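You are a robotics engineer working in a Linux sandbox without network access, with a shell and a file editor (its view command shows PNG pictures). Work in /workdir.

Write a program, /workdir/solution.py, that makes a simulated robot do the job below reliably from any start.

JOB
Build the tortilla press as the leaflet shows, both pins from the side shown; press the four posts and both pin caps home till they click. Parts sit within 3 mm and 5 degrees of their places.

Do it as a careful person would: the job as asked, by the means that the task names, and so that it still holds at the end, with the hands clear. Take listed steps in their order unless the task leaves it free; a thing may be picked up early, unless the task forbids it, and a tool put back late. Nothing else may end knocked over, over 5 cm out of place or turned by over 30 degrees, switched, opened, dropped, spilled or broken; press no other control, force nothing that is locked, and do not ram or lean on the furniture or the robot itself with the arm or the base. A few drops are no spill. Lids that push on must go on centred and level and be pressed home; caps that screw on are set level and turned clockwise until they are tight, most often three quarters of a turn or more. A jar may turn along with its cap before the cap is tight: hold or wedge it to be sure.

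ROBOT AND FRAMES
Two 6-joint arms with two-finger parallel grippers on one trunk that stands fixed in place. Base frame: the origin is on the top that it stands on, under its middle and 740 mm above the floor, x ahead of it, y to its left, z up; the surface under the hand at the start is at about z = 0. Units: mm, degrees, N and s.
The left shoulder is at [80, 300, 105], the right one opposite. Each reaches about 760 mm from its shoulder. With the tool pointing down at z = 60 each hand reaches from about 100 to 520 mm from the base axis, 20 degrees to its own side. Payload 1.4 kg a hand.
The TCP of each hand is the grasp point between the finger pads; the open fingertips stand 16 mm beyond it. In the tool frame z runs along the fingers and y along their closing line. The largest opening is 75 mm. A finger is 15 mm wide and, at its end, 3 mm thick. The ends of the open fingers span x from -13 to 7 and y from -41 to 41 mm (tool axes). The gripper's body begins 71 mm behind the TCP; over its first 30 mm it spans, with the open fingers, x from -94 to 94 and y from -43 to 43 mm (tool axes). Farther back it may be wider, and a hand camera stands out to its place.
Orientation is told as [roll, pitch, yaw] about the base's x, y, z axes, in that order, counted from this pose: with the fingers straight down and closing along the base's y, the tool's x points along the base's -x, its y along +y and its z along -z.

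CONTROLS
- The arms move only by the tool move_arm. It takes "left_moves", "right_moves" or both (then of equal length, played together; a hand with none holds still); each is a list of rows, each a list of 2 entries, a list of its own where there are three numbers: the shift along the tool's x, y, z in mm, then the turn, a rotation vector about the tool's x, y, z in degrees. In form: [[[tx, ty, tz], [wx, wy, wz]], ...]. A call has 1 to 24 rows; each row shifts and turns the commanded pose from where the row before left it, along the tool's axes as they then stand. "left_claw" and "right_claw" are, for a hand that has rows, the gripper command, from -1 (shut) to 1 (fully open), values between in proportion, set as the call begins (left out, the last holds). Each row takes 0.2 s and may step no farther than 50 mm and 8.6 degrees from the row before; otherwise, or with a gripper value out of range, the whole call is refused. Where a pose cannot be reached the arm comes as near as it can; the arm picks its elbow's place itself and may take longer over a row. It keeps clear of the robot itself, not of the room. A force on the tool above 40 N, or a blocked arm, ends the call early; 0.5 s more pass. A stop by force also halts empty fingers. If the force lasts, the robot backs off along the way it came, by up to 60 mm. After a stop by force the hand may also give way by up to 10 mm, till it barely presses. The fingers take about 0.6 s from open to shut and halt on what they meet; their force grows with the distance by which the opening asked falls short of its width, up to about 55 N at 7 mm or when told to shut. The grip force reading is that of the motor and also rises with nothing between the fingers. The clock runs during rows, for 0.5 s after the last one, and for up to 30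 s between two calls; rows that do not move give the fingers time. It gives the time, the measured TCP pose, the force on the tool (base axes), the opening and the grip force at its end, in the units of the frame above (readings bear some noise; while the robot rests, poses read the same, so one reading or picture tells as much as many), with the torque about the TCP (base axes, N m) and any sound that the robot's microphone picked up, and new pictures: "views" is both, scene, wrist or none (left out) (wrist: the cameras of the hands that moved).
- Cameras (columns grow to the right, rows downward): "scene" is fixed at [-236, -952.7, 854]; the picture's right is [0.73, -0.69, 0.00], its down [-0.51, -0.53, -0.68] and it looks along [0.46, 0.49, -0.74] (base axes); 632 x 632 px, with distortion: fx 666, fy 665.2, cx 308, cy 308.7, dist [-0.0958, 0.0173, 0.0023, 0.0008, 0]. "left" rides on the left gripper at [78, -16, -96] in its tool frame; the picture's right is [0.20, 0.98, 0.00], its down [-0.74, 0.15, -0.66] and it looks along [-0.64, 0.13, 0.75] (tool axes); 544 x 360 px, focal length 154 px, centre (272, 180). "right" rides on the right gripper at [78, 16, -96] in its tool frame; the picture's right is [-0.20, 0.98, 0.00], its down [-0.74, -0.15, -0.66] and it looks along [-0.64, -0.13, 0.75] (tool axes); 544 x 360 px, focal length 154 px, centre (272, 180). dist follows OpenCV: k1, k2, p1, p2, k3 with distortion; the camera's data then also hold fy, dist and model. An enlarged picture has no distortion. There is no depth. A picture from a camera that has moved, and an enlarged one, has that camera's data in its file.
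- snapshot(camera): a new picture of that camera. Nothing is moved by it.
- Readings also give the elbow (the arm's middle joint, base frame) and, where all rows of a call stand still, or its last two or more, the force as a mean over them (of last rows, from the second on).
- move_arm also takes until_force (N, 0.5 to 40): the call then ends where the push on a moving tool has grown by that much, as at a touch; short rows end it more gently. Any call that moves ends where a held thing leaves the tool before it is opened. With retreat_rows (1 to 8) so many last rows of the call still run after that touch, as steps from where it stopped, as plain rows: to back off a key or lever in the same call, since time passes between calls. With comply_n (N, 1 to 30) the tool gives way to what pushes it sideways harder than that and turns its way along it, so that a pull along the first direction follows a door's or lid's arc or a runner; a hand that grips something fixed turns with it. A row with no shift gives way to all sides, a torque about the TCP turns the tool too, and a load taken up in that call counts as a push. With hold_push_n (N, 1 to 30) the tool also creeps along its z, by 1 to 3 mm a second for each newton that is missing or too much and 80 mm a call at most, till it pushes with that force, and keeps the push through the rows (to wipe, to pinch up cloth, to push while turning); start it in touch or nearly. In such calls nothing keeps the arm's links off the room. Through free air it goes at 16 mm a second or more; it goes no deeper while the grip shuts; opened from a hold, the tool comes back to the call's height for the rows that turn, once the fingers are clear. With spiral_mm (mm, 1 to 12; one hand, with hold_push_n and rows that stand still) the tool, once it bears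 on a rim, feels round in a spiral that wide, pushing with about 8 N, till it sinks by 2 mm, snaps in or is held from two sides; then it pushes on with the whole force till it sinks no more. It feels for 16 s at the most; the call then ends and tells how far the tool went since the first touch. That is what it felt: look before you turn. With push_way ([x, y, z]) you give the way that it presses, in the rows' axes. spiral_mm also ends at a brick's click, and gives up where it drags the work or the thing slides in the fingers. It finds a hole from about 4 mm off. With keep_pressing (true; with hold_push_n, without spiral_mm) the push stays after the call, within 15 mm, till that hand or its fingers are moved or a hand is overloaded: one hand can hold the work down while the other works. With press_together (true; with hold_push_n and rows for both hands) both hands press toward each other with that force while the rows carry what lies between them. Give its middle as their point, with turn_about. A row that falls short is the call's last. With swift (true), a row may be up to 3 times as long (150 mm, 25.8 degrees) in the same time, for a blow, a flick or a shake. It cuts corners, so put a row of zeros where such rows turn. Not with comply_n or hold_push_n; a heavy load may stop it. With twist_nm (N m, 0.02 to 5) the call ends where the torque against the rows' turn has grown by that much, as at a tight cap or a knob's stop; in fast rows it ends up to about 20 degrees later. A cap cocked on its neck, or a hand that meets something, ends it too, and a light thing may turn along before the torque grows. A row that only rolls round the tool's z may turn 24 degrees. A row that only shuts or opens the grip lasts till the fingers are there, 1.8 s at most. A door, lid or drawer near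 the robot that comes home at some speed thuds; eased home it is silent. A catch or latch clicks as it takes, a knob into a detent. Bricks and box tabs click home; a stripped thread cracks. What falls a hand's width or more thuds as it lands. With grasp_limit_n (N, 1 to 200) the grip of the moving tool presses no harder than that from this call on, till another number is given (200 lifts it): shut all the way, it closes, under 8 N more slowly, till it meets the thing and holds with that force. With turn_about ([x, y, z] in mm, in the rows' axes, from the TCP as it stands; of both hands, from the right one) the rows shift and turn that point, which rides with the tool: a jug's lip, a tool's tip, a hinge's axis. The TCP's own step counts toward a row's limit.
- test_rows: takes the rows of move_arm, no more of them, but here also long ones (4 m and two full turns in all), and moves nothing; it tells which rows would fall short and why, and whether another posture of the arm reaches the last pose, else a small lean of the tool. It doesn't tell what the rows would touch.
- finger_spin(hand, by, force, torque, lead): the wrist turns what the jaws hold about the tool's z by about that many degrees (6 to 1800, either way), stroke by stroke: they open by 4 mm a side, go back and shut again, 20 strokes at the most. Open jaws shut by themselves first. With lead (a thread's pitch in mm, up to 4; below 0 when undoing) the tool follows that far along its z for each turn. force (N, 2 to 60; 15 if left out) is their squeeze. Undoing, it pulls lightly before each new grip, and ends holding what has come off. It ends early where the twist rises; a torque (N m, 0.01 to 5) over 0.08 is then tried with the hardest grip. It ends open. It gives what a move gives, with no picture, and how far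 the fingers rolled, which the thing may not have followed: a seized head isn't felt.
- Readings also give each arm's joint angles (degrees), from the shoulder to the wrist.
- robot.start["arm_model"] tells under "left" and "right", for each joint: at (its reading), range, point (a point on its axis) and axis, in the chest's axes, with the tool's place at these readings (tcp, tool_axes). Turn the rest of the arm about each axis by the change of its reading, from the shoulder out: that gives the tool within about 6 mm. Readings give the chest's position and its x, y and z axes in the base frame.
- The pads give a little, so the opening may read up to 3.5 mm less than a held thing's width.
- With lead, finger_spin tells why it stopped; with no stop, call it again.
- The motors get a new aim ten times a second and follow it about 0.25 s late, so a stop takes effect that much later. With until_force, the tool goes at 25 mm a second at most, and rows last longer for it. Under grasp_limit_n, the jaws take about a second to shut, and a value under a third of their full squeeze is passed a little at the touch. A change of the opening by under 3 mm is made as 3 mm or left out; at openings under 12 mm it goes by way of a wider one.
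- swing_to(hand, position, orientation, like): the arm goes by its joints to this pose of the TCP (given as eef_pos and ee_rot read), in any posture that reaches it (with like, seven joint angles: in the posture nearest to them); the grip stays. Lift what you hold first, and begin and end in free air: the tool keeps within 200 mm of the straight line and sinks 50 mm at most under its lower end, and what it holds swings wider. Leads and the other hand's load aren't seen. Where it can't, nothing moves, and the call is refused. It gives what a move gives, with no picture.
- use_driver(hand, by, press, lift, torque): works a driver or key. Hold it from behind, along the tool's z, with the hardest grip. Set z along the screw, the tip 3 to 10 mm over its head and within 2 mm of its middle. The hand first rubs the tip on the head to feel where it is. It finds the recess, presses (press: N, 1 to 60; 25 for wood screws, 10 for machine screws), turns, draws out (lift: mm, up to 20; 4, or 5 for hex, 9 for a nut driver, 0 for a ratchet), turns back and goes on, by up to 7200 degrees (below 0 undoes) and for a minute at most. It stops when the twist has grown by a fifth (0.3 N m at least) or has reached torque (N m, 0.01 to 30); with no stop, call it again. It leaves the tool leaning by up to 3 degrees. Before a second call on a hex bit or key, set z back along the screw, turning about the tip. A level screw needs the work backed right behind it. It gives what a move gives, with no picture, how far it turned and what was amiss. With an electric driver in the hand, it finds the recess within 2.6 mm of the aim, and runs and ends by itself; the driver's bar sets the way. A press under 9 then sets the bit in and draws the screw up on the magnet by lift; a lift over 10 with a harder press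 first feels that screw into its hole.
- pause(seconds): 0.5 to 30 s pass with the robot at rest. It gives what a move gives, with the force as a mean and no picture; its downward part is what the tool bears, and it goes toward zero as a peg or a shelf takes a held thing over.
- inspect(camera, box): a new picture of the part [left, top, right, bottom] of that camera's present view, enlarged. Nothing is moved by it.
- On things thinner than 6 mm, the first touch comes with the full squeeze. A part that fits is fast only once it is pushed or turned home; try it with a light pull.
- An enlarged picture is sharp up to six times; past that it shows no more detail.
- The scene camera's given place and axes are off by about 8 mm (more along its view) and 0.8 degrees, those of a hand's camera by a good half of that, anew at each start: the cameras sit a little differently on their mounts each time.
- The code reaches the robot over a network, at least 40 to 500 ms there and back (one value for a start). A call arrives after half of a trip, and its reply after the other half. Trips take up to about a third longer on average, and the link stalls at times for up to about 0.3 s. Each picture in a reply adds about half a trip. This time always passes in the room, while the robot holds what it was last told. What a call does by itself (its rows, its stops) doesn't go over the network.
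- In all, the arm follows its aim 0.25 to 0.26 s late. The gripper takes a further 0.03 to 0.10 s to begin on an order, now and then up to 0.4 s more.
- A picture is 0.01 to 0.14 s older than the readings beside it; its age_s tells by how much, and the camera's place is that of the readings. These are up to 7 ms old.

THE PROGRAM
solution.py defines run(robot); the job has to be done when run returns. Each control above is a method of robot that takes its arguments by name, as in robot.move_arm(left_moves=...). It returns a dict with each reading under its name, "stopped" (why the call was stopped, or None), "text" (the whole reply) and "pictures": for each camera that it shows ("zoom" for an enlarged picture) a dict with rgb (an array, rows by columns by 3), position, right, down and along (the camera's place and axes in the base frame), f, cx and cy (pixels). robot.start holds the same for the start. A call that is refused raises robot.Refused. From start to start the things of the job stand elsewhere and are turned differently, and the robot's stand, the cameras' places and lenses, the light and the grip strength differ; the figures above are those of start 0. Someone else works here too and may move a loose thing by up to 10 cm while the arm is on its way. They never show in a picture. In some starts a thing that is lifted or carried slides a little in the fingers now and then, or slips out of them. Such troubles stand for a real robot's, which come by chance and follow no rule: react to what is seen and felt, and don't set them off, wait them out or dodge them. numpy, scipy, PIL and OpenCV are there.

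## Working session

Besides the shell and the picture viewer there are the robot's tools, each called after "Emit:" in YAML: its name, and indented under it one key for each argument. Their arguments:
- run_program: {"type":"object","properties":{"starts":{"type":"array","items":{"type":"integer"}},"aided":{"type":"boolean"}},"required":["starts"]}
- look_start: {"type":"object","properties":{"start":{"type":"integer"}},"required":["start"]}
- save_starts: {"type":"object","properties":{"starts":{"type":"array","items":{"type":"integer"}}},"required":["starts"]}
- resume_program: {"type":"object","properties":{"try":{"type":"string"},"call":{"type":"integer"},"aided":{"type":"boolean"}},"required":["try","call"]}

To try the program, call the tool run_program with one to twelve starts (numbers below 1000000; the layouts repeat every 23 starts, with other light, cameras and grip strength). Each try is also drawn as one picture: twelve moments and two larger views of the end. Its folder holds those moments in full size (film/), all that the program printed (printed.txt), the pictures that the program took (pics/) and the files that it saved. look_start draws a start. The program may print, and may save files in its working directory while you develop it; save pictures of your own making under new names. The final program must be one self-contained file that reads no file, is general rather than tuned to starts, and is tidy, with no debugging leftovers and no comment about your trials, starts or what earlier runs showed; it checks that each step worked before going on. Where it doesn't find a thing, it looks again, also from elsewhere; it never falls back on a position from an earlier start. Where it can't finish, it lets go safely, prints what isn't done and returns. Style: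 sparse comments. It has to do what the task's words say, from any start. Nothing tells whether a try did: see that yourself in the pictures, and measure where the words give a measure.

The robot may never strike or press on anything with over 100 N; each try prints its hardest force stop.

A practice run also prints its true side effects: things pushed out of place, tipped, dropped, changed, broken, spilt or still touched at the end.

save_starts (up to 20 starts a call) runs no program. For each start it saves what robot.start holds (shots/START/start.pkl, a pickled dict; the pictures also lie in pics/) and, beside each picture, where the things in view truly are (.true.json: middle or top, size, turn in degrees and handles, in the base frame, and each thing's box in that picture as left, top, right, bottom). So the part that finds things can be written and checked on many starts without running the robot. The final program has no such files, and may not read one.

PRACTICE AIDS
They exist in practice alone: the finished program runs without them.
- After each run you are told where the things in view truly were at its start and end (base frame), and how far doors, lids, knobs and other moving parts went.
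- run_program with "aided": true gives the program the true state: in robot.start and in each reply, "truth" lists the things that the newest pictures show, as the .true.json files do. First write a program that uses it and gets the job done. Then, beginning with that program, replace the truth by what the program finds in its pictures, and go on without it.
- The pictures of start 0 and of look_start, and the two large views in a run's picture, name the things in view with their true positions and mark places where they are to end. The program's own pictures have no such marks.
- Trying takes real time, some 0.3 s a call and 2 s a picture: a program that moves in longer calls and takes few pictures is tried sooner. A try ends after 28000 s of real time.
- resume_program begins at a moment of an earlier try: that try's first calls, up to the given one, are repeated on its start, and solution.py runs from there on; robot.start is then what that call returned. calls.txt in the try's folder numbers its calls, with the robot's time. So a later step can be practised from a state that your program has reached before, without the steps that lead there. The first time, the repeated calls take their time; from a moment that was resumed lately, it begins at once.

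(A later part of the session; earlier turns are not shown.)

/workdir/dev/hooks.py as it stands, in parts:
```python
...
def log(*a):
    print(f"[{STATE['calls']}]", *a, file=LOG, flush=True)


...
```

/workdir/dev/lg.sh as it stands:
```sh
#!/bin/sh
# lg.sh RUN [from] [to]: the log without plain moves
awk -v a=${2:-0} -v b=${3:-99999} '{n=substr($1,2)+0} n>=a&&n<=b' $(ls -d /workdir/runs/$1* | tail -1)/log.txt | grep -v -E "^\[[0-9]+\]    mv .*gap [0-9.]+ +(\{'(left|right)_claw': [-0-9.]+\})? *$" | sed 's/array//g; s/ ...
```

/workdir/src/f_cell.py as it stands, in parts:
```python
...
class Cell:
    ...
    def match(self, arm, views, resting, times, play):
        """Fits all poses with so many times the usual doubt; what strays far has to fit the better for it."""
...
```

```bash
cd /workdir; sed -n 88,135p src/f_cell.py; sh dev/lg.sh 039_start129 520 900 200 | grep -v "^\[[0-9]*\] obs" | tail -90
```

```text
            elif last:
                arm.aim = between(*pair, np.append(0, shares)[int(last[1]) - 1:][:2].mean())
        return not (reply["stopped"] or last)

    def press(self, pushes):
        """Pushes harder and harder, then lets off; true if something clicked."""
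        clicks = self.clicks
        for force in range(2, 51, 4):
            going = self.push(pushes, force)
            log('  press', force, *[(twist(inv(T) @ arm.hand.T).round(1), arm.force) for arm, (T, _, _) in pushes.items()])
            if not going or self.clicks > clicks:
                break
        self.push(pushes, 0)
        return self.clicks > clicks

    def listen(self, reply):
        self.clicks += any("heard" in line and ("snap" in line or "click" in line) for line in reply["text"].lower().splitlines())
        return reply

    def carry(self, thing, T, but=()):
        """Gives a thing a new pose and takes along what lies on it."""
        change, thing.T = T @ inv(thing.T), T
        for t in self.things:
            if t.parent is thing and t not in but:
                self.carry(t, change @ t.T, but)

    def screens(self, eye):
        for arm in self.arms:
            arm.dress()
        out = [(self.stand, 3)] + [(t, 0.7) for t in self.things]
        out += [(arm.hand, 0.9 if arm is eye else 3) for arm in self.arms]
        return out + [(arm.limbs, 3) for arm in self.arms if arm is not eye]

    def view(self, eye, picture):
        """eye is an arm, or None for the scene camera."""
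        return View(picture, eye.hand if eye else self.scene, eye.mount if eye else np.eye(4), self.screens(eye))

    def enlarge(self, eye, box):
        reply = self.robot.inspect(camera=eye.side if eye else "scene", box=[int(v) for v in box])
        return self.listen(reply)["pictures"]["zoom"]

    def frame(self, eye, points, margin):
        """The box round some points in a camera's plain picture, that picture's size, and its pixels per mm."""
        p = self.picture(eye.side if eye else "scene")
        size = np.array(p["rgb"].shape[1::-1])
        C = apply(inv(eye.hand.T @ eye.mount if eye else self.scene.T), points)
        depth = np.maximum(C[:, 2:], 30)
        xy = C[:, :2] / depth
[795] test ('l', 1) short: row 1 (row 1: joint 4 at its end (1 is at the shoulder); short by 375.0 mm and 107.0 degrees; no clear posture reaches the last pose from here)
[796] test ('l', 1) short: row 1 (row 1: joint 4 at its end (1 is at the shoulder); short by 413.0 mm and 116.0 degrees; no clear posture reaches the last pose from here)
[797] test ('l', 1) m and 96.0 degrees; no clear posture reaches the last pose from here; it does with the tool turned by [18.0, -16.0, 18.0] degrees about the base axes)
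[798] test ('l', 1) short: row 1 (row 1: joint 4 at its end (1 is at the shoulder); short by 385.0 mm and 109.0 degrees; no clear posture reaches the last pose from here)
[801] test ('l', 1) short: row 1 (row 1: joint 4 at its end (1 is at the shoulder); short by 403.0 mm and 114.0 degrees; no clear posture reaches the last pose from here)
[803] test ('l', 1) short: row 1 (row 1: joint 4 at its end (1 is at the shoulder); short by 394.0 mm and 111.0 degrees; no clear posture reaches the last pose from here)
[805] test ('l', 1) short: row 1 (row 1: joint 4 at its end (1 is at the shoulder); short by 413.0 mm and 116.0 degrees; no clear posture reaches the last pose from here)
[806] test ('l', 1) short: row 1 (row 1: joint 4 at its end (1 is at the shoulder); short by 403.0 mm and 113.0 degrees; no clear posture reaches the last pose from here)
[808] test ('l', 1) short: row 1 (row 1: joint 4 at its end (1 is at the shoulder); short by 412.0 mm and 115.0 degrees; no clear posture reaches the last pose from here)
[809] test ('l', 1) short: row 1 (row 1: joint 4 at its end (1 is at the shoulder); short by 342.0 mm and 99.0 degrees; no clear posture reaches the last pose from here)
[810] test ('l', 1) short: row 1 (row 1: joint 4 at its end (1 is at the shoulder); short by 356.0 mm and 103.0 degrees; no clear posture reaches the last pose from here)
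[811] test ('l', 1) mm and 99.0 degrees; no clear posture reaches the last pose from here; it does with the tool turned by [8.0, -8.0, 10.0] degrees about the base axes)
[812] test ('l', 1) mm and 103.0 degrees; no clear posture reaches the last pose from here; it does with the tool turned by [7.0, -8.0, 10.0] degrees about the base axes)
[813] test ('l', 1) short: row 1 (row 1: joint 4 at its end (1 is at the shoulder); short by 366.0 mm and 105.0 degrees; no clear posture reaches the last pose from here)
[815] test ('l', 1) mm and 135.0 degrees; no clear posture reaches the last pose from here; it does with the tool turned by [14.0, 0.0, 6.0] degrees about the base axes)
[816] test ('l', 1) short: row 1 (row 1: joint 4 at its end (1 is at the shoulder); short by 376.0 mm and 107.0 degrees; no clear posture reaches the last pose from here)
[817] test ('l', 1) short: row 1 (row 1: joint 4 at its end (1 is at the shoulder); short by 386.0 mm and 109.0 degrees; no clear posture reaches the last pose from here)
[819] test ('l', 1) short: row 1 (row 1: joint 4 at its end (1 is at the shoulder); short by 395.0 mm and 111.0 degrees; no clear posture reaches the last pose from here)
[821] test ('l', 1) short: row 1 (row 1: joint 4 at its end (1 is at the shoulder); short by 404.0 mm and 113.0 degrees; no clear posture reaches the last pose from here)
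[823] test ('l', 1) short: row 1 (row 1: joint 4 at its end (1 is at the shoulder); short by 413.0 mm and 115.0 degrees; no clear posture reaches the last pose from here)
[826] test ('l', 1) m and 103.0 degrees; no clear posture reaches the last pose from here; it does with the tool turned by [0.0, -20.0, 22.0] degrees about the base axes)
[827] test ('l', 1) and 104.0 degrees; no clear posture reaches the last pose from here; it does with the tool turned by [-2.0, -20.0, 22.0] degrees about the base axes)
[828] test ('l', 1) m and 104.0 degrees; no clear posture reaches the last pose from here; it does with the tool turned by [2.0, -20.0, 22.0] degrees about the base axes)
[829] test ('l', 1) and 104.0 degrees; no clear posture reaches the last pose from here; it does with the tool turned by [-2.0, -10.0, 11.0] degrees about the base axes)
[830] test ('l', 1) short: row 1 (row 1: joint 4 at its end (1 is at the shoulder); short by 360.0 mm and 105.0 degrees; no clear posture reaches the last pose from here)
[831] test ('l', 1) mm and 106.0 degrees; no clear posture reaches the last pose from here; it does with the tool turned by [8.0, -7.0, 10.0] degrees about the base axes)
[832] test ('l', 1) short: row 1 (row 1: joint 4 at its end (1 is at the shoulder); short by 369.0 mm and 106.0 degrees; no clear posture reaches the last pose from here)
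[833] test ('l', 1) short: row 1 (row 1: joint 4 at its end (1 is at the shoulder); short by 375.0 mm and 107.0 degrees; no clear posture reaches the last pose from here)
[834] test ('l', 1) mm and 136.0 degrees; no clear posture reaches the last pose from here; it does with the tool turned by [7.0, -7.0, 11.0] degrees about the base axes)
[835] test ('l', 1) short: row 1 (row 1: joint 4 at its end (1 is at the shoulder); short by 378.0 mm and 107.0 degrees; no clear posture reaches the last pose from here)
[836] test ('l', 1) mm and 136.0 degrees; no clear posture reaches the last pose from here; it does with the tool turned by [14.0, 0.0, 6.0] degrees about the base axes)
[837] test ('l', 1) short: row 1 (row 1: joint 4 at its end (1 is at the shoulder); short by 388.0 mm and 109.0 degrees; no clear posture reaches the last pose from here)
[838] test ('l', 1) short: row 1 (row 1: joint 4 at its end (1 is at the shoulder); short by 398.0 mm and 111.0 degrees; no clear posture reaches the last pose from here)
[839] test ('l', 1) m and 103.0 degrees; no clear posture reaches the last pose from here; it does with the tool turned by [0.0, -20.0, 22.0] degrees about the base axes)
[840] test ('l', 1) m and 104.0 degrees; no clear posture reaches the last pose from here; it does with the tool turned by [2.0, -20.0, 22.0] degrees about the base axes)
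[841] test ('l', 1) and 104.0 degrees; no clear posture reaches the last pose from here; it does with the tool turned by [-2.0, -20.0, 22.0] degrees about the base axes)
[842] test ('l', 1) m and 108.0 degrees; no clear posture reaches the last pose from here; it does with the tool turned by [0.0, -18.0, 24.0] degrees about the base axes)
[843] test ('l', 1) and 108.0 degrees; no clear posture reaches the last pose from here; it does with the tool turned by [-2.0, -18.0, 24.0] degrees about the base axes)
[844] test ('l', 1) m and 107.0 degrees; no clear posture reaches the last pose from here; it does with the tool turned by [2.0, -18.0, 24.0] degrees about the base axes)
[846] test ('l', 1) and 104.0 degrees; no clear posture reaches the last pose from here; it does with the tool turned by [-2.0, -10.0, 11.0] degrees about the base axes)
[847] test ('l', 1) short: row 1 (row 1: joint 4 at its end (1 is at the shoulder); short by 359.0 mm and 105.0 degrees; no clear posture reaches the last pose from here)
[848] test ('l', 1) and 109.0 degrees; no clear posture reaches the last pose from here; it does with the tool turned by [18.0, -13.0, 20.0] degrees about the base axes)
[849] test ('l', 1) short: row 1 (row 1: joint 4 at its end (1 is at the shoulder); short by 374.0 mm and 107.0 degrees; no clear posture reaches the last pose from here)
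[850] test ('l', 1) short: row 1 (row 1: joint 4 at its end (1 is at the shoulder); short by 368.0 mm and 106.0 degrees; no clear posture reaches the last pose from here)
[851] test ('l', 1) and 106.0 degrees; no clear posture reaches the last pose from here; it does with the tool turned by [-3.0, -10.0, 11.0] degrees about the base axes)
[852] test ('l', 1) short: row 1 (row 1: joint 4 at its end (1 is at the shoulder); short by 377.0 mm and 107.0 degrees; no clear posture reaches the last pose from here)
[853] test ('l', 1) short: row 1 (row 1: joint 4 at its end (1 is at the shoulder); short by 406.0 mm and 113.0 degrees; no clear posture reaches the last pose from here)
[854] test ('l', 1) m and 110.0 degrees; no clear posture reaches the last pose from here; it does with the tool turned by [-3.0, -9.0, 11.0] degrees about the base axes)
[855] test ('l', 1) short: row 1 (row 1: joint 4 at its end (1 is at the shoulder); short by 379.0 mm and 107.0 degrees; no clear posture reaches the last pose from here)
[856] test ('l', 1) mm and 136.0 degrees; no clear posture reaches the last pose from here; it does with the tool turned by [7.0, -7.0, 11.0] degrees about the base axes)
[857] test ('l', 1) short: row 1 (row 1: joint 4 at its end (1 is at the shoulder); short by 374.0 mm and 107.0 degrees; no clear posture reaches the last pose from here)
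[858] test ('l', 1) short: row 1 (row 1: joint 4 at its end (1 is at the shoulder); short by 387.0 mm and 109.0 degrees; no clear posture reaches the last pose from here)
[859] test ('l', 1) short: row 1 (row 1: joint 4 at its end (1 is at the shoulder); short by 378.0 mm and 107.0 degrees; no clear posture reaches the last pose from here)
[860] test ('l', 1) mm and 137.0 degrees; no clear posture reaches the last pose from here; it does with the tool turned by [7.0, -7.0, 11.0] degrees about the base axes)
[861] test ('l', 1) mm and 136.0 degrees; no clear posture reaches the last pose from here; it does with the tool turned by [14.0, 0.0, 6.0] degrees about the base axes)
[862] test ('l', 1) short: row 1 (row 1: joint 4 at its end (1 is at the shoulder); short by 395.0 mm and 109.0 degrees; no clear posture reaches the last pose from here)
[863] test ('l', 1) short: row 1 (row 1: joint 4 at its end (1 is at the shoulder); short by 387.0 mm and 109.0 degrees; no clear posture reaches the last pose from here)
[864] test ('l', 1) short: row 1 (row 1: joint 4 at its end (1 is at the shoulder); short by 400.0 mm and 110.0 degrees; no clear posture reaches the last pose from here)
[865] test ('l', 1) short: row 1 (row 1: joint 4 at its end (1 is at the shoulder); short by 413.0 mm and 114.0 degrees; no clear posture reaches the last pose from here)
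[866] test ('l', 1) short: row 1 (row 1: joint 4 at its end (1 is at the shoulder); short by 397.0 mm and 111.0 degrees; no clear posture reaches the last pose from here)
[869] test ('l', 1) m and 108.0 degrees; no clear posture reaches the last pose from here; it does with the tool turned by [0.0, -18.0, 24.0] degrees about the base axes)
[870] test ('l', 1) m and 107.0 degrees; no clear posture reaches the last pose from here; it does with the tool turned by [2.0, -18.0, 24.0] degrees about the base axes)
[871] test ('l', 1) and 109.0 degrees; no clear posture reaches the last pose from here; it does with the tool turned by [-2.0, -18.0, 24.0] degrees about the base axes)
[872] test ('l', 1) short: row 1 (row 1: joint 4 at its end (1 is at the shoulder); short by 373.0 mm and 107.0 degrees; no clear posture reaches the last pose from here)
[873] test ('l', 1) and 110.0 degrees; no clear posture reaches the last pose from here; it does with the tool turned by [18.0, -13.0, 20.0] degrees about the base axes)
[874] test ('l', 1) short: row 1 (row 1: joint 4 at its end (1 is at the shoulder); short by 405.0 mm and 113.0 degrees; no clear posture reaches the last pose from here)
[875] test ('l', 1) mm and 136.0 degrees; no clear posture reaches the last pose from here; it does with the tool turned by [6.0, -7.0, 12.0] degrees about the base axes)
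[876] test ('l', 1) short: row 1 (row 1: joint 4 at its end (1 is at the shoulder); short by 377.0 mm and 107.0 degrees; no clear posture reaches the last pose from here)
[877] test ('l', 1) and 110.0 degrees; no clear posture reaches the last pose from here; it does with the tool turned by [16.0, -13.0, 22.0] degrees about the base axes)
[878] test ('l', 1) short: row 1 (row 1: joint 4 at its end (1 is at the shoulder); short by 378.0 mm and 107.0 degrees; no clear posture reaches the last pose from here)
[879] test ('l', 1) short: row 1 (row 1: joint 4 at its end (1 is at the shoulder); short by 386.0 mm and 109.0 degrees; no clear posture reaches the last pose from here)
[880] test ('l', 1) short: row 1 (row 1: joint 4 at its end (1 is at the shoulder); short by 406.0 mm and 111.0 degrees; no clear posture reaches the last pose from here)
[881] test ('l', 1) mm and 137.0 degrees; no clear posture reaches the last pose from here; it does with the tool turned by [7.0, -7.0, 11.0] degrees about the base axes)
[882] test ('l', 1) short: row 1 (row 1: joint 4 at its end (1 is at the shoulder); short by 394.0 mm and 109.0 degrees; no clear posture reaches the last pose from here)
[883] test ('l', 1) short: row 1 (row 1: joint 4 at its end (1 is at the shoulder); short by 412.0 mm and 114.0 degrees; no clear posture reaches the last pose from here)
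[884] test ('l', 1) short: row 1 (row 1: joint 4 at its end (1 is at the shoulder); short by 399.0 mm and 110.0 degrees; no clear posture reaches the last pose from here)
[886] test ('l', 1) mm and 136.0 degrees; no clear posture reaches the last pose from here; it does with the tool turned by [6.0, -7.0, 12.0] degrees about the base axes)
[887] test ('l', 1) m and 110.0 degrees; no clear posture reaches the last pose from here; it does with the tool turned by [0.0, -16.0, 25.0] degrees about the base axes)
[888] test ('l', 1) m and 110.0 degrees; no clear posture reaches the last pose from here; it does with the tool turned by [3.0, -16.0, 25.0] degrees about the base axes)
[889] test ('l', 1) short: row 1 (row 1: joint 4 at its end (1 is at the shoulder); short by 377.0 mm and 111.0 degrees; no clear posture reaches the last pose from here)
[890] test ('l', 1) short: row 1 (row 1: joint 4 at its end (1 is at the shoulder); short by 378.0 mm and 109.0 degrees; no clear posture reaches the last pose from here)
[891] test ('l', 1) mm and 135.0 degrees; no clear posture reaches the last pose from here; it does with the tool turned by [13.0, 0.0, 8.0] degrees about the base axes)
[892] test ('l', 1) short: row 1 (row 1: joint 4 at its end (1 is at the shoulder); short by 384.0 mm and 109.0 degrees; no clear posture reaches the last pose from here)
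[893] test ('l', 1) and 112.0 degrees; no clear posture reaches the last pose from here; it does with the tool turned by [18.0, -11.0, 21.0] degrees about the base axes)
[894] test ('l', 1) short: row 1 (row 1: joint 4 at its end (1 is at the shoulder); short by 387.0 mm and 109.0 degrees; no clear posture reaches the last pose from here)
[896] test ('l', 1) short: row 1 (row 1: joint 4 at its end (1 is at the shoulder); short by 406.0 mm and 111.0 degrees; no clear posture reaches the last pose from here)
[897] test ('l', 1) short: row 1 (row 1: joint 4 at its end (1 is at the shoulder); short by 388.0 mm and 108.0 degrees; no clear posture reaches the last pose from here)
[898] test ('l', 1) short: row 1 (row 1: joint 4 at its end (1 is at the shoulder); short by 397.0 mm and 109.0 degrees; no clear posture reaches the last pose from here)
[899] test ('l', 1) mm and 114.0 degrees; no clear posture reaches the last pose from here; it does with the tool turned by [8.0, -6.0, 11.0] degrees about the base axes)
[900] test ('l', 1) short: row 1 (row 1: joint 4 at its end (1 is at the shoulder); short by 410.0 mm and 112.0 degrees; no clear posture reaches the last pose from here)
```

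```bash
cd /workdir; sed -i 's#| sed .s/array#| grep -v -E "^\\[[0-9]+\\]    test " | sed '"'"'s/array#' dev/lg.sh; cat dev/lg.sh; sh dev/lg.sh 039_start129 700 1100 170 | grep -v "^\[[0-9]*\] obs" | tail -32; echo; sh dev/lg.sh 039_start115 0 170 170 | grep -v "^\[[0-9]*\] obs" | tail -20
```

```text
#!/bin/sh
# lg.sh RUN [from] [to]: the log without plain moves
awk -v a=${2:-0} -v b=${3:-99999} '{n=substr($1,2)+0} n>=a&&n<=b' $(ls -d /workdir/runs/$1* | tail -1)/log.txt | grep -v -E "^\[[0-9]+\]    mv .*gap [0-9.]+ +(\{'(left|right)_claw': [-0-9.]+\})? *$" | grep -v -E "^\[[0-9]+\]    test " | sed 's/array//g; s/  */ /g' | cut -c1-${4:-190}
[725] plan pin 7.7 6.8s | r w0/0 tilt 27>27 to [187. -73. 85.]
[728] plan cap 16.5 2.4s | r w18/29 tilt 0>0 to [210. 120. 22.] | l w18/29 tilt -40>-40 to [186. 32. 91.]
[913] plan cap 21.2 51.2s | l w18/29 tilt -40>-48 to [181. 32. 90.]
[930] cap [ 1. 31.3 33. ] [0.2 1.5 0.1] [ 0.8 -1.5 -0.1] [289.57 -21.48]
[945] cap [ 1. 19.5 -0.9] [ 0.5 3.3 -1.1] [ 0.2 -1.5 -0.3] [289.91 -22.43]
[947] press 2 (([-0.1, -0.2, -0.9, 0.2, 0.1, -0. ]), ([0.3, 4.1, 1.6])) (([ 0.7, -0.6, 0.4, -0.3, 0.6, 0.3]), ([-0.3, -1.4, 1. ]))
[948] press 6 (([-0.8, -0.8, -0.7, 0.6, -0.2, -0.2]), ([-5.2, 12.7, 3.5])) (([ 1.4, -1.3, 0.4, 0.4, 0.6, 0.4]), ([ 0.2, -5.4, -0.3]))
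[949] press 10 (([-1.6, -1.6, -0.7, 0.6, -0.5, -0.3]), ([-5.3, 14.1, 5.9])) (([ 1.6, -2.7, -0.1, 0.5, 0.6, 0.7]), ([ 2. , -11.9, -1.2]))
[950] press 14 (([-3. , -1.9, -0.7, 0.8, -0.7, -0.4]), ([-4.7, 14. , 3.4])) (([ 2.3, -3.4, -0.1, 0.7, 0.8, 0.8]), ([ 0.3, -14.3, -1. ]))
[951] mv l 5 t 1126.8 [197.2, 36.5, 84.2] F [-6.1, 18.9, 1.7] gap 16.7 ['heard: snap']
[951] mv r 5 t 1126.8 [184.6, -54.8, 98.6] F [2.3, -15.7, -1.7] gap 0.0 ['heard: snap']
[951] press 18 (([-4.1, -2.4, -0.7, 0.9, -1.2, -0.3]), ([-6.1, 18.9, 1.7])) (([ 2.6, -4.9, -0.4, 1. , 1.1, 0.7]), ([ 2.3, -15.7, -1.7]))
[953] span 23.741853190201
[956] checkpoint review
[967] checkpoint lay
[967] lay lever [0.2 0.8 0.6] [0.2 1.1]
[969] END 1589s cpu 174s MB 431

[19] sight short post 1.01 1.00 1 [ 400. -739. 8.]
[19] sight pin 1.12 0.95 1 [ 239. -698. 21.]
[19] sight pin 1.11 0.95 1 [ 184. -697. 21.]
[19] sight cap 1.11 0.83 1 [ 291. -719. 17.]
[19] examined (1803, 1804) 166s [('base', 295, -368), ('board', 237, -694), ('lid', 233, -129), ('rack', 210, -544), ('leaflet', 542, -430), ('lever', 398, -69), ('tall p
[22] survey ['crate', 'jar', 'jar', 'cap'] [ 295. -368. 13.] left
[25] sight cap 0.86 0.50 0 [ 294. -680. 17.]
[25] sight cap 0.73 0.60 0 [ 294. -670. 17.]
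[25] sight cap 0.70 0.64 0 [ 293. -670. 17.]
[25] sight cap 0.67 0.37 0 [ 294. -680. 17.]
[25] examined (588, 544) 2s []
[30] survey ['crate', 'jar', 'jar', 'cap'] [ 295. -368. 13.] right
[33] sight cap 0.85 1.00 1 [ 291. -659. 18.]
[33] examined (508, 544) 2s [('cap', 291, -659)]
[38] survey ['crate', 'jar', 'jar'] [180. -80. 0.] left
[41] examined (561, 545) 2s []
[43] checkpoint fit_post
[111] plan short post 23.2 30.8s | r w24/37 tilt 0>0 to [ 286. -386. 47.] | r w24/37 tilt 30>-60 to [ 308. -321. 80.] | r w24/37 tilt -0>0 to [ 391. -341. 70.]
[131] plan short post 16.2 0.2s | r w24/37 tilt 30>-60 to [ 315. -411. 80.] | r w24/37 tilt 0>0 to [ 391. -341. 70.]
[149] plan short post 7.0 0.0s | r w24/37 tilt 0>-0 to [ 391. -340. 70.]
```

```bash
cd /workdir; cat src/h_plan.py
```

```text
Grasp = namedtuple("Grasp", "T width opening cost")
Transfer = namedtuple("Transfer", "arm grasp source target")


def grasp(point, closing, approach, width, cost=0.0, spare=13):
    """The tool's pose on a part, with the pads' middle at the point."""
    y, z = unit(closing), unit(approach)
    return Grasp(pose(np.column_stack([np.cross(y, z), y, z]), point) @ inv(Cell.PAD), width, min(width + spare, 75), cost)


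def post_grasps(width, height):
    out = []
    for flip in (-1, 1):
        for closing, face, across, depth in ((X, Y, width, 8), (Y, X, 16, width / 2)):
            for angle in np.arange(-180, 180, 7.5):
                back = np.cos(np.radians(angle)) * Z + np.sin(np.radians(angle)) * face
                aside = face * np.clip(2 * back @ face, -1, 1) * max(11.3 - depth, 0)
                out.append(grasp(aside + (height - 11) * Z, flip * closing, -back, across, 0.3 * (across == 16)))
                if 35 < abs(angle) < 145:
                    out.append(grasp(aside + height / 2 * Z, flip * closing, -back, across))
                if abs(abs(angle) - 90) < 20 or abs(angle) > 130:
                    out += [grasp(aside + z * Z, flip * closing, -back, across, 1.5, 7) for z in (9, height - 8)]
        if height < 66:
            out += [grasp(3.3 * side * Y + height / 2 * Z, flip * Z, -side * Y + lean * X, height, 1.0, 11)
                    for side in (-1, 1) for lean in (-0.3, 0, 0.3)]
    return out


def bar_grasps(middle, z, offsets):
    return [grasp((middle + dx, 0, z), flip * Y, rot(Y * tilt) @ -Z, 30, (dx / 25) ** 2, 16)
            for flip in (-1, 1) for tilt in range(-45, 46, 5) for dx in offsets]


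def fitting(shape, grasps):
    """The grasps in which the open gripper keeps off the part itself."""
    def clear(g):
        balls = gripper_balls(int(g.opening), 0)
        return min((s.distance(apply(g.T, balls[:, :3])) - balls[:, 3]).min() for s in shape.solids) > 4

    return [g for g in grasps if clear(g)]


def pin_grasps():
    return [grasp((0, -2.5, 2.2), flip * X, rot(X * tilt) @ -Z, 18, spare=11) for flip in (-1, 1) for tilt in range(-55, 56, 5)]


def cap_grasps():
    out = []
    for flip in (-1, 1):
        out += [grasp((0, 3, 2.2), flip * X, rot(X * tilt) @ -Z, 18, spare=11) for tilt in range(-55, 56, 5)]
        out += [grasp((0, 4.5, 3.5), flip * X, rot(X * tilt) @ -Z, 18, 0.5, 11) for tilt in range(-65, -39, 5)]
        out += [grasp((0, -4.5, 3.5), flip * X, rot(X * tilt) @ -Z, 18, 0.5, 11) for tilt in range(40, 66, 5)]
        out += [grasp(4.2 * Z, flip * Y, rot(Y * tilt) @ -Z, 18, abs(tilt) / 40, 11) for tilt in (-20, 0, 20)]
    return out


def head_pushes():
    """Poses in which the shut fingers bear on a pin's head with a broad face rather than with their sharp tips."""
    def bearing(yaw, lean, touch, height=0.0, cost=0.0):
        return Grasp(pose(rot(X * lean) @ rot(Z * yaw) @ DOWN, (0, -8, height)) @ shift(*np.negative(touch)), 0, 0, cost)

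    out = [bearing(90, 42, (-15.4, 0, 6))]
    for yaw, side in ((0, 1), (180, -1)):
        out += [bearing(yaw, 10, (-3, 4.8 * side, 4)), bearing(yaw, -3, (-3, 6.1 * side, -4), 8.9, 2.0)]
    return out


def spun(T, angles):
    """Poses of a round part that differ only by a turn about its axis."""
    y = T[:3, 1]
    x = unit(np.cross(y, Z)) if abs(y[2]) < 0.9 else T[:3, 0]
    return [pose(np.column_stack([x, y, np.cross(x, y)]), T[:3, 3]) @ pose(rot(Y * a)) for a in angles]


class Station:
    """Equivalent poses of a part, the way in and the push beyond (room offsets), and a price on tool poses."""

    def __init__(self, poses, ways=((0, 0, 40),), push=(0, 0, 0), cost=0.0, price=None, on=None):
        self.poses, self.ways, self.push, self.cost, self.price, self.on = np.array(poses), ways, push, cost, price, on
        self.opening, self.force, self.helper = 75, None, []

    def postures(self, arm, tool):
        """The joint angles of an arm that pushes here: as they are, and as they are asked for."""
        return [arm.loaded(tool, self.poses[0, :3, 3], share * self.force) for share in (0, 1)]


def tilt_of(tools):
    return np.degrees(np.arccos(np.clip(-tools[..., 2, 2], -1, 1)))


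class Planner:
    """Finds the cheapest series of up to four pick-and-place transfers; clearances are checked as needed."""
    EXTREMES = np.array([(78, 0, -96, 18), (-92, 30, -45, 0), (-92, -30, -45, 0), (-44, 0, -180, 40)], float)
    TRANSFER = 7.0

    def __init__(self, cell, part, grasps, stations, failed=()):
        self.cell, self.part, self.grasps, self.stations, self.failed = cell, part, grasps, stations, failed
        self.frames = np.array([g.T for g in grasps])
        self.costs = [np.hstack([self.posture_costs(arm, s) for arm in cell.arms]) for s in stations]
        self.checked = set()

    def posture_costs(self, arm, station):
        tools = station.poses[:, None] @ self.frames
        cost = (tilt_of(tools) / 45) ** 2 + station.cost
        for way in [station.push, *station.ways]:
            q = arm.rough_joints(shift(*way) @ tools)
            slack = arm.chain.slack(q)
            extra = (np.maximum(13 - slack, 0) / 6) ** 2 + (np.maximum(75 - q[..., 2], 0) / 30) ** 2
            cost = cost + np.where(slack < 2, np.inf, extra) / (1 + len(station.ways))
        for T in [T for culprit, T in self.failed if culprit is arm]:
            near = np.linalg.norm(tools[..., :3, 3] - T[:3, 3], axis=-1) < 30
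            cost = cost + 2.5 * (near & ((tools[..., :3, :3] * T[:3, :3]).sum((-1, -2)) > 2.96))
        low = (tools[..., 2, :3] @ self.EXTREMES[:, :3].T + tools[..., 2, 3:] - self.EXTREMES[:, 3]).min(-1)
        return np.where((low < 6) | (tilt_of(tools) > 68), np.inf, cost + (station.price(arm, tools) if station.price else 0))

    def check(self, s, k):
        """Adds the cost of tight clearance to a choice; true if that had been done already."""
        v = self.costs[s][:, k].argmin()
        if (s, v, k) in self.checked:
            return True
        self.checked.add((s, v, k))
        station, arm, g = self.stations[s], self.cell.arms[k // len(self.grasps)], self.grasps[k % len(self.grasps)]
        tool = station.poses[v] @ g.T
        opening = min(g.opening, station.opening)
        states = [(w, opening) for w in (0 * Z, *station.ways, np.array(station.ways[0]) / 2)] + [(0 * Z, g.width)]
        room = np.min([self.cell.room(arm, shift(*w) @ tool, gap, [self.part]) for w, gap in states], 0)
        other, own = self.cell.other(arm), arm.balls(tool, opening, arm.rough_joints(tool))
        company = [other.balls(other.true_pose(q, other.errors), 40, q) for q in (self.cell.rests[other], *station.helper[:1])]
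        tips, rest = room[:24].min(), min(room[24:].min(), *(self.cell.spacing(own, balls) / 24 for balls in company))
        cost = 6 * max(1.0 - tips, 0) ** 2 + 4 * max(1.5 - rest, 0) ** 2 + 20 * (min(tips, rest) < 0.5)
        if station.force is not None:
            cost += self.strain(arm, station.postures(arm, tool)[1], station.helper[1:])
        cramped = min(np.linalg.norm(tool[:2, 3] - solid.centre[:2]) for solid in self.cell.stand.shape.solids) < 220
        self.costs[s][v, k] += cost if min(tips, rest) > 0.1 and (not cramped or arm.can_hold(tool)) else np.inf
        return False

    def strain(self, arm, q, helper):
        """The price of a push: what is asked of the joints for it has to lie in their ranges and clear of the helper."""
        def body(arm, q):
            centres, radii = arm.balls(arm.chain.tool(q), 10, q)
            return centres[radii > 0], radii[radii > 0]

        overlaps = [-5 - self.cell.spacing(body(arm, q), body(self.cell.other(arm), p)) for p in helper]
        beyond = np.maximum(Chain.ENDS[0] - q, q - Chain.ENDS[1]).max()
        return (max(beyond + 3, 0) / 2) ** 2 + (max([0, *overlaps]) / 4) ** 2

    def solve(self):
        """Station 0 is where the part is and the last one where it has to go."""
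        own = np.tile([g.cost + self.TRANSFER for g in self.grasps], 2)
        C = np.array([c.min(0) for c in self.costs])
        for _ in range(6000):
            at, layers = np.where(np.arange(len(C)) == 0, 0, np.inf), []
            for _ in range(4):
                taking = at[:-1, None] + C[:-1]
                putting = taking.min(0) + own + C
                at = putting.min(1)
                layers.append((at[-1], taking, putting))
            depth = int(np.argmin([layer[0] for layer in layers]))
            self.total = layers[depth][0]
            if not np.isfinite(self.total):
                break
            steps, target = [], len(C) - 1
            for _, taking, putting in layers[depth::-1]:
                k = putting[target].argmin()
                steps.insert(0, (taking[:, k].argmin(), k, target))
                target = steps[0][0]
            touched = [(s, k) for a, k, b in steps for s in (a, b)]
            if all([self.check(s, k) for s, k in touched]):
                n = len(self.grasps)
                return [Transfer(self.cell.arms[k // n], self.grasps[k % n], self.chosen(a, k), self.chosen(b, k)) for a, k, b in steps]
            for s, k in touched:
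                C[s, k] = self.costs[s][:, k].min()
        raise Trouble(f"no hand can bring the {self.part.name} to its place")

    def chosen(self, s, k):
        return self.stations[s], self.stations[s].poses[self.costs[s][:, k].argmin()]
```

```bash
cd /workdir; grep -n "checkpoint\|TROUBLE" runs/039_start127/log.txt | cut -c1-200; awk '{n=substr($1,2)+0} n>=310&&n<=400' runs/039_start127/log.txt | grep -v "test\|obs " | sed 's/array//g; s/  */ /g' | cut -c1-150
```

```text
47:[43] checkpoint fit_post
91:[85] checkpoint fit_post
133:[127] checkpoint fit_post
188:[195] checkpoint fit_post
245:[258] checkpoint lay
278:[292] checkpoint fit_pin
352:[370] TROUBLE the pin does not go through ['attempt:2314', 'g:2515', 'fit_pin:2218']
358:[385] checkpoint fit_pin
359:[385] checkpoint review
362:[390] checkpoint lay
416:[444] TROUBLE the pin does not go through ['attempt:2314', 'g:2515', 'fit_pin:2218']
421:[457] checkpoint fit_pin
422:[457] checkpoint review
425:[462] checkpoint lay
476:[513] TROUBLE the pin does not go through ['attempt:2314', 'g:2515', 'fit_pin:2218']
481:[526] checkpoint fit_pin
482:[526] checkpoint review
485:[531] checkpoint lay
502:[547] checkpoint fit_cap
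574:[619] checkpoint review
580:[629] checkpoint lay
582:[629] checkpoint lay
616:[664] checkpoint fit_pin
655:[710] checkpoint fit_cap
731:[801] checkpoint review
737:[811] checkpoint lay
[311] pin [ -0.9 -94.2 38.3] [ 0.3 -94.2 39.1] [ 5.1 -1.5 0.3] [ 333.69 -331.6 ]
[312] mv r 5 t 401.8 [439.7, -465.5, 68.6] F [3.0, -1.9, 0.5] gap 16.6 
[313] mv r 6 t 403.6 [442.8, -454.4, 65.2] F [1.4, -0.2, -1.5] gap 16.6 
[315] pin [ -1. -83.2 -2.9] [ -1.4 -83.2 -3.2] [ 1.4 -0.2 -1.5] [ 333.8 -331.38]
[316] mv r 6 t 406.5 [445.4, -452.3, 67.6] F [2.5, -1.4, -0.3] gap 16.6 
[318] pin [ 1.6 -79.9 1. ] [ 0.7 -79.9 0.9] [ 2.5 -1.4 -0.3] [ 334.09 -331.48]
[319] mv r 6 t 408.9 [445.3, -437.4, 68.2] F [3.9, -2.2, -1.1] gap 16.6 
[321] pin [ 1.4 -66.6 1. ] [ 0.8 -66.6 1.2] [ 3.9 -2.2 -1.1] [ 333.67 -329.82]
[322] mv r 5 t 411.2 [444.8, -422.8, 68.4] F [1.8, -1.9, -2.5] gap 16.6 
[324] pin [ 0.8 -52.1 0.8] [ 0.2 -52.1 1. ] [ 1.8 -1.9 -2.5] [ 333.65 -329.53]
[325] mv r 5 t 413.5 [444.8, -409.2, 68.1] F [6.1, -2.2, 0.4] gap 16.6 
[327] pin [ 0.8 -38.7 0.3] [ 0.2 -38.7 0.3] [ 6.1 -2.2 0.4] [ 334. -329.25]
[328] mv r 5 t 415.7 [445.9, -397.6, 68.1] F [4.2, -3.8, -2.7] gap 16.6 
[330] pin [ 0. -30.3 0.7] [ 0.8 -30.3 -0.6] [ 4.2 -3.8 -2.7] [ 334.85 -328.33]
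[331] mv r 4 t 417.8 [446.9, -387.9, 67.7] F [3.7, -3.4, -3.5] gap 16.6 
[333] pin [ -1.4 -26.8 0.4] [ 1.5 -26.9 -1.5] [ 3.7 -3.4 -3.5] [ 335.98 -325.4 ]
[334] mv r 4 t 419.9 [446.4, -391.2, 67.5] F [-5.7, 1.5, -7.3] gap 16.6 
[335] mv r 18 t 424.1 [448.8, -382.4, 67.9] F [4.1, -3.4, -3.2] gap 16.6 
[337] pin [ -1.9 -27.7 0.2] [ 2.9 -27.8 -0.6] [ 4.1 -3.4 -3.2] [ 336.98 -321.72]
[338] mv r 3 t 425.9 [447.8, -386.4, 68.2] F [-3.0, -0.4, -8.1] gap 16.6 
[339] mv r 18 t 430.1 [449.8, -378.6, 67.7] F [3.0, -4.3, -3.2] gap 16.6 
[341] pin [ -2.2 -27.6 0.1] [ 3.4 -27.8 -1.2] [ 3. -4.3 -3.2] [ 337.63 -319.37]
[342] mv r 4 t 432.2 [449.0, -383.0, 67.8] F [-1.8, 1.8, -6.0] gap 16.6 
[343] mv r 18 t 436.4 [450.0, -374.6, 67.6] F [-0.4, -2.6, -5.1] gap 16.6 
[345] pin [ -2.2 -27.6 0.1] [ 3.9 -27.8 -1.3] [-0.4 -2.6 -5.1] [ 337.51 -316.82]
[346] mv r 4 t 438.6 [449.5, -378.8, 68.0] F [-3.8, 1.4, -7.3] gap 16.6 
[347] mv r 18 t 442.8 [448.6, -371.3, 67.8] F [-1.0, -2.6, -6.3] gap 16.6 
[349] pin [ -2.2 -27.6 0.3] [ 4.3 -27.9 -1.5] [-1. -2.6 -6.3] [ 336.58 -313.76]
[350] mv r 6 t 445.2 [447.3, -380.6, 67.7] F [-4.9, 2.4, -6.7] gap 16.6 
[352] pin [ -2.2 -27.9 0.2] [ 3.7 -28.1 1.2] [-4.9 2.4 -6.7] [ 336.17 -318.5 ]
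[353] mv r 4 t 447.3 [447.9, -375.6, 68.2] F [0.1, -2.2, -5.6] gap 16.6 
[354] mv r 18 t 451.5 [446.9, -383.6, 67.8] F [0.6, 1.1, -2.5] gap 16.6 
[356] pin [ -2.5 -30.7 0.4] [ 3.6 -30.9 1.1] [ 0.6 1.1 -2.5] [ 335.77 -318.51]
[357] mv r 4 t 453.6 [447.2, -378.5, 68.2] F [2.8, -2.6, -2.2] gap 16.6 
[358] mv r 18 t 457.9 [446.6, -385.6, 68.2] F [-5.7, 2.4, -5.6] gap 16.6 
[360] pin [ -2.3 -31.3 0.7] [ 3.2 -31.5 1.9] [-5.7 2.4 -5.6] [ 335.56 -318.96]
[361] mv r 4 t 459.9 [447.1, -381.6, 68.4] F [5.7, -4.0, -0.9] gap 16.6 
[362] mv r 18 t 464.1 [446.7, -387.3, 67.6] F [-5.1, 2.4, -3.5] gap 16.6 
[364] pin [ -2.5 -33.6 0.1] [ 3.3 -33.8 1.5] [-5.1 2.4 -3.5] [ 335.55 -318.46]
[365] mv r 4 t 466.3 [447.2, -380.5, 68.2] F [3.2, -1.8, -1.2] gap 16.6 
[366] mv r 18 t 470.5 [446.4, -389.0, 68.1] F [-5.7, 2.1, -4.8] gap 16.6 
[368] pin [ -1.8 -33.2 0.5] [ 3.1 -33.3 2.1] [-5.7 2.1 -4.8] [ 335.08 -319.22]
[369] mv r 2 t 472.4 [447.9, -390.8, 69.7] F [2.2, 0.1, 1.1] gap 29.4 {'right_claw': -0.23} 
[370] mv r 5 t 474.0 [448.0, -392.3, 109.5] F [0.2, 1.2, -1.8] gap 29.4 
[370] TROUBLE the pin does not go through ['attempt:2314', 'g:2515', 'fit_pin:2218']
[371] mv l 5 t 475.6 [295.9, -198.4, 168.1] F [2.2, -3.1, -0.3] gap 24.3 
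[372] mv r 5 t 477.2 [448.1, -392.8, 157.6] F [-2.7, 0.9, -0.2] gap 29.4 
[374] mv l 23 t 482.7 [195.3, 490.4, 187.6] F [1.0, -0.8, -1.8] gap 24.3 
[376] mv r 15 t 486.5 [-39.8, -507.5, 192.1] F [0.8, -2.2, 2.2] gap 29.4 
[385] examined (1797, 1798) 3s []
[385] checkpoint fit_pin
[385] checkpoint review
[388] mv r 11 t 493.1 [278.5, -361.4, 161.3] F [0.2, 0.3, 1.3] gap 29.4 
[390] checkpoint lay
[390] lay lid [0.9 0.7 0.8] [ 0.9 -0.4]
[390] plan pin 8.0 0.0s | r w18/29 tilt 15>5 to [ 437. -373. 68.]
[392] mv r 24 t 499.7 [387.2, -400.0, 110.2] F [-4.7, -0.3, -2.5] gap 29.4 {'right_claw': -0.23} 
[393] mv r 5 t 501.3 [431.5, -388.3, 107.5] F [-3.5, 0.6, -2.0] gap 29.4 {'right_claw': -0.23} 
[396] mv r 3 t 503.5 [432.6, -384.9, 88.1] F [-4.7, -1.2, -1.2] gap 29.4 
[397] mv r 1 t 504.3 [432.7, -384.8, 88.0] F [-3.0, -1.0, -0.7] gap 29.4 
[398] mv r 1 t 505.1 [433.7, -386.2, 88.3] F [-3.0, 0.9, -0.5] gap 29.4 
```

```bash
cd /workdir; awk '{n=substr($1,2)+0} n>=400&&n<=548' runs/039_start127/log.txt | grep -E "pin \[|TROUBLE|lay |plan" | sed 's/array//g; s/  */ /g' | cut -c1-130; sed -n '/^def base_shape/,/^def lid_shape/p' src/c_shapes.py | head -70; grep -n "POSTS =\|BARS =\|POST_Y\b.*=\|^Bar" -A2 src/c_shapes.py | head -30
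```

```text
[407] pin [ -2.5 -26. 1.4] [ 2.2 -26.2 -1.3] [-0.9 -5. 1.2] [ 335.41 -317.37]
[411] pin [ -2.4 -25.7 1.1] [ 2. -25.8 -1.3] [-1.2 -3.1 0. ] [ 335.49 -317.53]
[415] pin [ -2.3 -25.4 1.1] [ 2.2 -25.5 -1.9] [-2.6 -4.4 0.2] [ 335.49 -317.37]
[419] pin [ -2.2 -25.2 1.3] [ 2.2 -25.3 -2.2] [-3.8 -4.7 -1. ] [ 335.34 -317.18]
[423] pin [ -2.3 -25.1 0.8] [ 2.4 -25.4 -2.7] [-1.4 -4.6 -0.5] [ 335.58 -316.99]
[426] pin [ -1.6 -25.8 0.1] [ 1.5 -25.9 1. ] [0.9 3.4 6.6] [ 335.42 -320. ]
[430] pin [ -2. -26.2 0.2] [ 1.9 -26.3 0.7] [-4.9 1.5 1.9] [ 335.3 -319.38]
[434] pin [ -2. -26.4 0.4] [ 1.8 -26.4 0.6] [-4.2 3.2 -0.3] [ 335.3 -319.42]
[438] pin [ -1.9 -26.3 0.1] [ 2. -26.4 0.1] [-1. 3.5 3.8] [ 335.15 -319.57]
[442] pin [ -1.6 -26.6 0.1] [ 1.9 -26.6 0.5] [-5.2 2.9 2. ] [ 335.27 -319.49]
[444] TROUBLE the pin does not go through ['attempt:2314', 'g:2515', 'fit_pin:2218']
[462] lay lid [1.2 0.6 0.7] [ 1.2 -0.2]
[462] plan pin 9.1 0.1s | r w18/29 tilt -18>-18 to [ 435. -375. 68.]
[476] pin [ -2.3 -25.3 0.6] [ 2.2 -25.5 -3. ] [ 2.3 -6.5 1.6] [ 335.73 -316.98]
[480] pin [ -2. -24.7 0.2] [ 2.6 -24.9 -3.7] [ 1.4 -6. -0.1] [ 335.42 -316.86]
[484] pin [ -1.9 -24. 0.3] [ 2.7 -24.3 -4. ] [-2.8 -5.8 -0.4] [ 335.76 -316.64]
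[488] pin [ -2. -23.9 0.2] [ 2.7 -24.2 -3.9] [-4.8 -4. -1.1] [ 336. -316.24]
[492] pin [ -2. -23.9 0.5] [ 2.7 -24.1 -3.6] [-5.5 -3.9 -1.4] [ 336.18 -315.99]
[495] pin [ -1.9 -24.4 -0. ] [ 1.8 -24.4 0.2] [-4.4 3.4 0.8] [ 335.97 -318.61]
[499] pin [ -1.9 -24.8 -0.3] [ 2.2 -24.9 -0.3] [-1.7 2.5 0. ] [ 336.23 -318.68]
[503] pin [ -2.2 -25.2 -0.1] [ 2.1 -25.4 0. ] [-3.2 2.5 -0.4] [ 336.29 -318.54]
[507] pin [ -2.3 -25.7 -0.2] [ 2.1 -25.8 0.2] [-4.5 3. 0.5] [ 336.24 -318.43]
[511] pin [ -2.6 -26.1 -0.1] [ 2. -26.2 0.2] [-3.8 3.4 -1.2] [ 336.48 -318.46]
[513] TROUBLE the pin does not go through ['attempt:2314', 'g:2515', 'fit_pin:2218']
[531] lay lid [1.2 0.5 0.6] [ 1.2 -0.1]
[531] plan pin 11.4 0.6s | r w18/29 tilt 25>25 to [ 436. -374. 67.]
[542] pin [ -0.3 -20.7 -0.7] [ 1.8 -20.7 -2.7] [ 0.7 -8.3 5.9] [ 336.3 -316.18]
[545] pin [ -0.2 -18.4 -0.7] [ 1.9 -18.5 -2.8] [-2.5 -3.4 2. ] [ 336.19 -315.79]
[547] plan cap 11.0 0.1s | l w18/29 tilt -56>-56 to [ 430. -259. 64.]
[547] plan pin 7.2 0.0s | r w0/0 tilt -14>-14 to [ 435. -364. 60.]
def base_shape():
    s = Shape().box((-130, -81.7, 0), (130, 81.7, DECK))
    for side in (-1, 1):
        s.patch(HINGE_X, side * POST_Y, DECK, 24.8, 16.8, 2.0)
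        s.patch(FULCRUM_X, side * POST_Y, DECK, 32.8, 16.8, 2.0)
        s.patch(-107, side * 58, DECK + 0.5, 26, 32, 2.0)
    return s


def post_shape(width, height):
    w = width / 2
    s = Shape().box((-w, -8, 1.5), (w, 8, height), under=0.4)
    foot = corners_of((1.5 - w, -6.5, 0), (w - 1.5, 6.5, 0))[[0, 2, 6, 4]]
    for i in range(4):
        s.line(foot[i - 1], foot[i], -Z, unit(unit(foot[i - 1] + foot[i]) - Z))
    for side in (-1, 1):
        s.ring(np.array([0, 8 * side, height - 15]), side * Y, BORE, weight=2.0)
    return s.solid(np.vstack([foot, corners_of((-w, -8, 1.5), (w, 8, 1.5))[::2]]))


def lid_shape():
120:DECK, SOCKET_DEPTH, POST_Y = 26.8, 14.8, 23.7
121-HINGE_X, FULCRUM_X = 100.0, -104.0
122-BORE, PLATE = 4.6, 18.0
```

```bash
cd /workdir; cat > dev/u6.py <<'E'
import re,glob,numpy as np
# per pin insertion: sequence of (out, tip x, head x, tip z, head z)
for f in sorted(glob.glob('runs/0[23][0-9]_start*/log.txt')):
    if f[5:8] not in ('027','029','030','039'): continue
    L=open(f).read().split('\n'); cur=[]; out=[]
    for l in L:
        if 'checkpoint' in l:
            if cur: out.append(cur)
            cur=[]
        m=re.match(r'\[(\d+)\]\s+pin \[(.*?)\] \[(.*?)\] \[(.*?)\] \[(.*?)\]',l)
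        if m:
            a,b,F,p=[np.array(m[i].split(),float) for i in (2,3,4,5)]
            cur.append((-a[1],a[0],b[0],a[2],b[2],*p))
    for c in out:
        c=np.array(c); c=c[np.argmax(c[:,0]<84):] if (c[:,0]<84).any() else c
        k=np.argmax(c[:,0]<76)
        c=c[max(k-1,0):]
        print(f[5:8],f.split('start')[1].split('/')[0],'moved %.0f'%np.hypot(*(c[-1,5:]-c[0,5:])),'start',c[0,1:5],'outs',c[:,0].round().astype(int).tolist())
E
python3 dev/u6.py | cut -c1-170 | awk '$4>=5' 
```

```text
039 127 moved 12 start [1.6 0.7 1.  0.9] outs [80, 67, 52, 39, 30, 27, 28, 28, 28, 28, 28, 31, 31, 34, 33]
```

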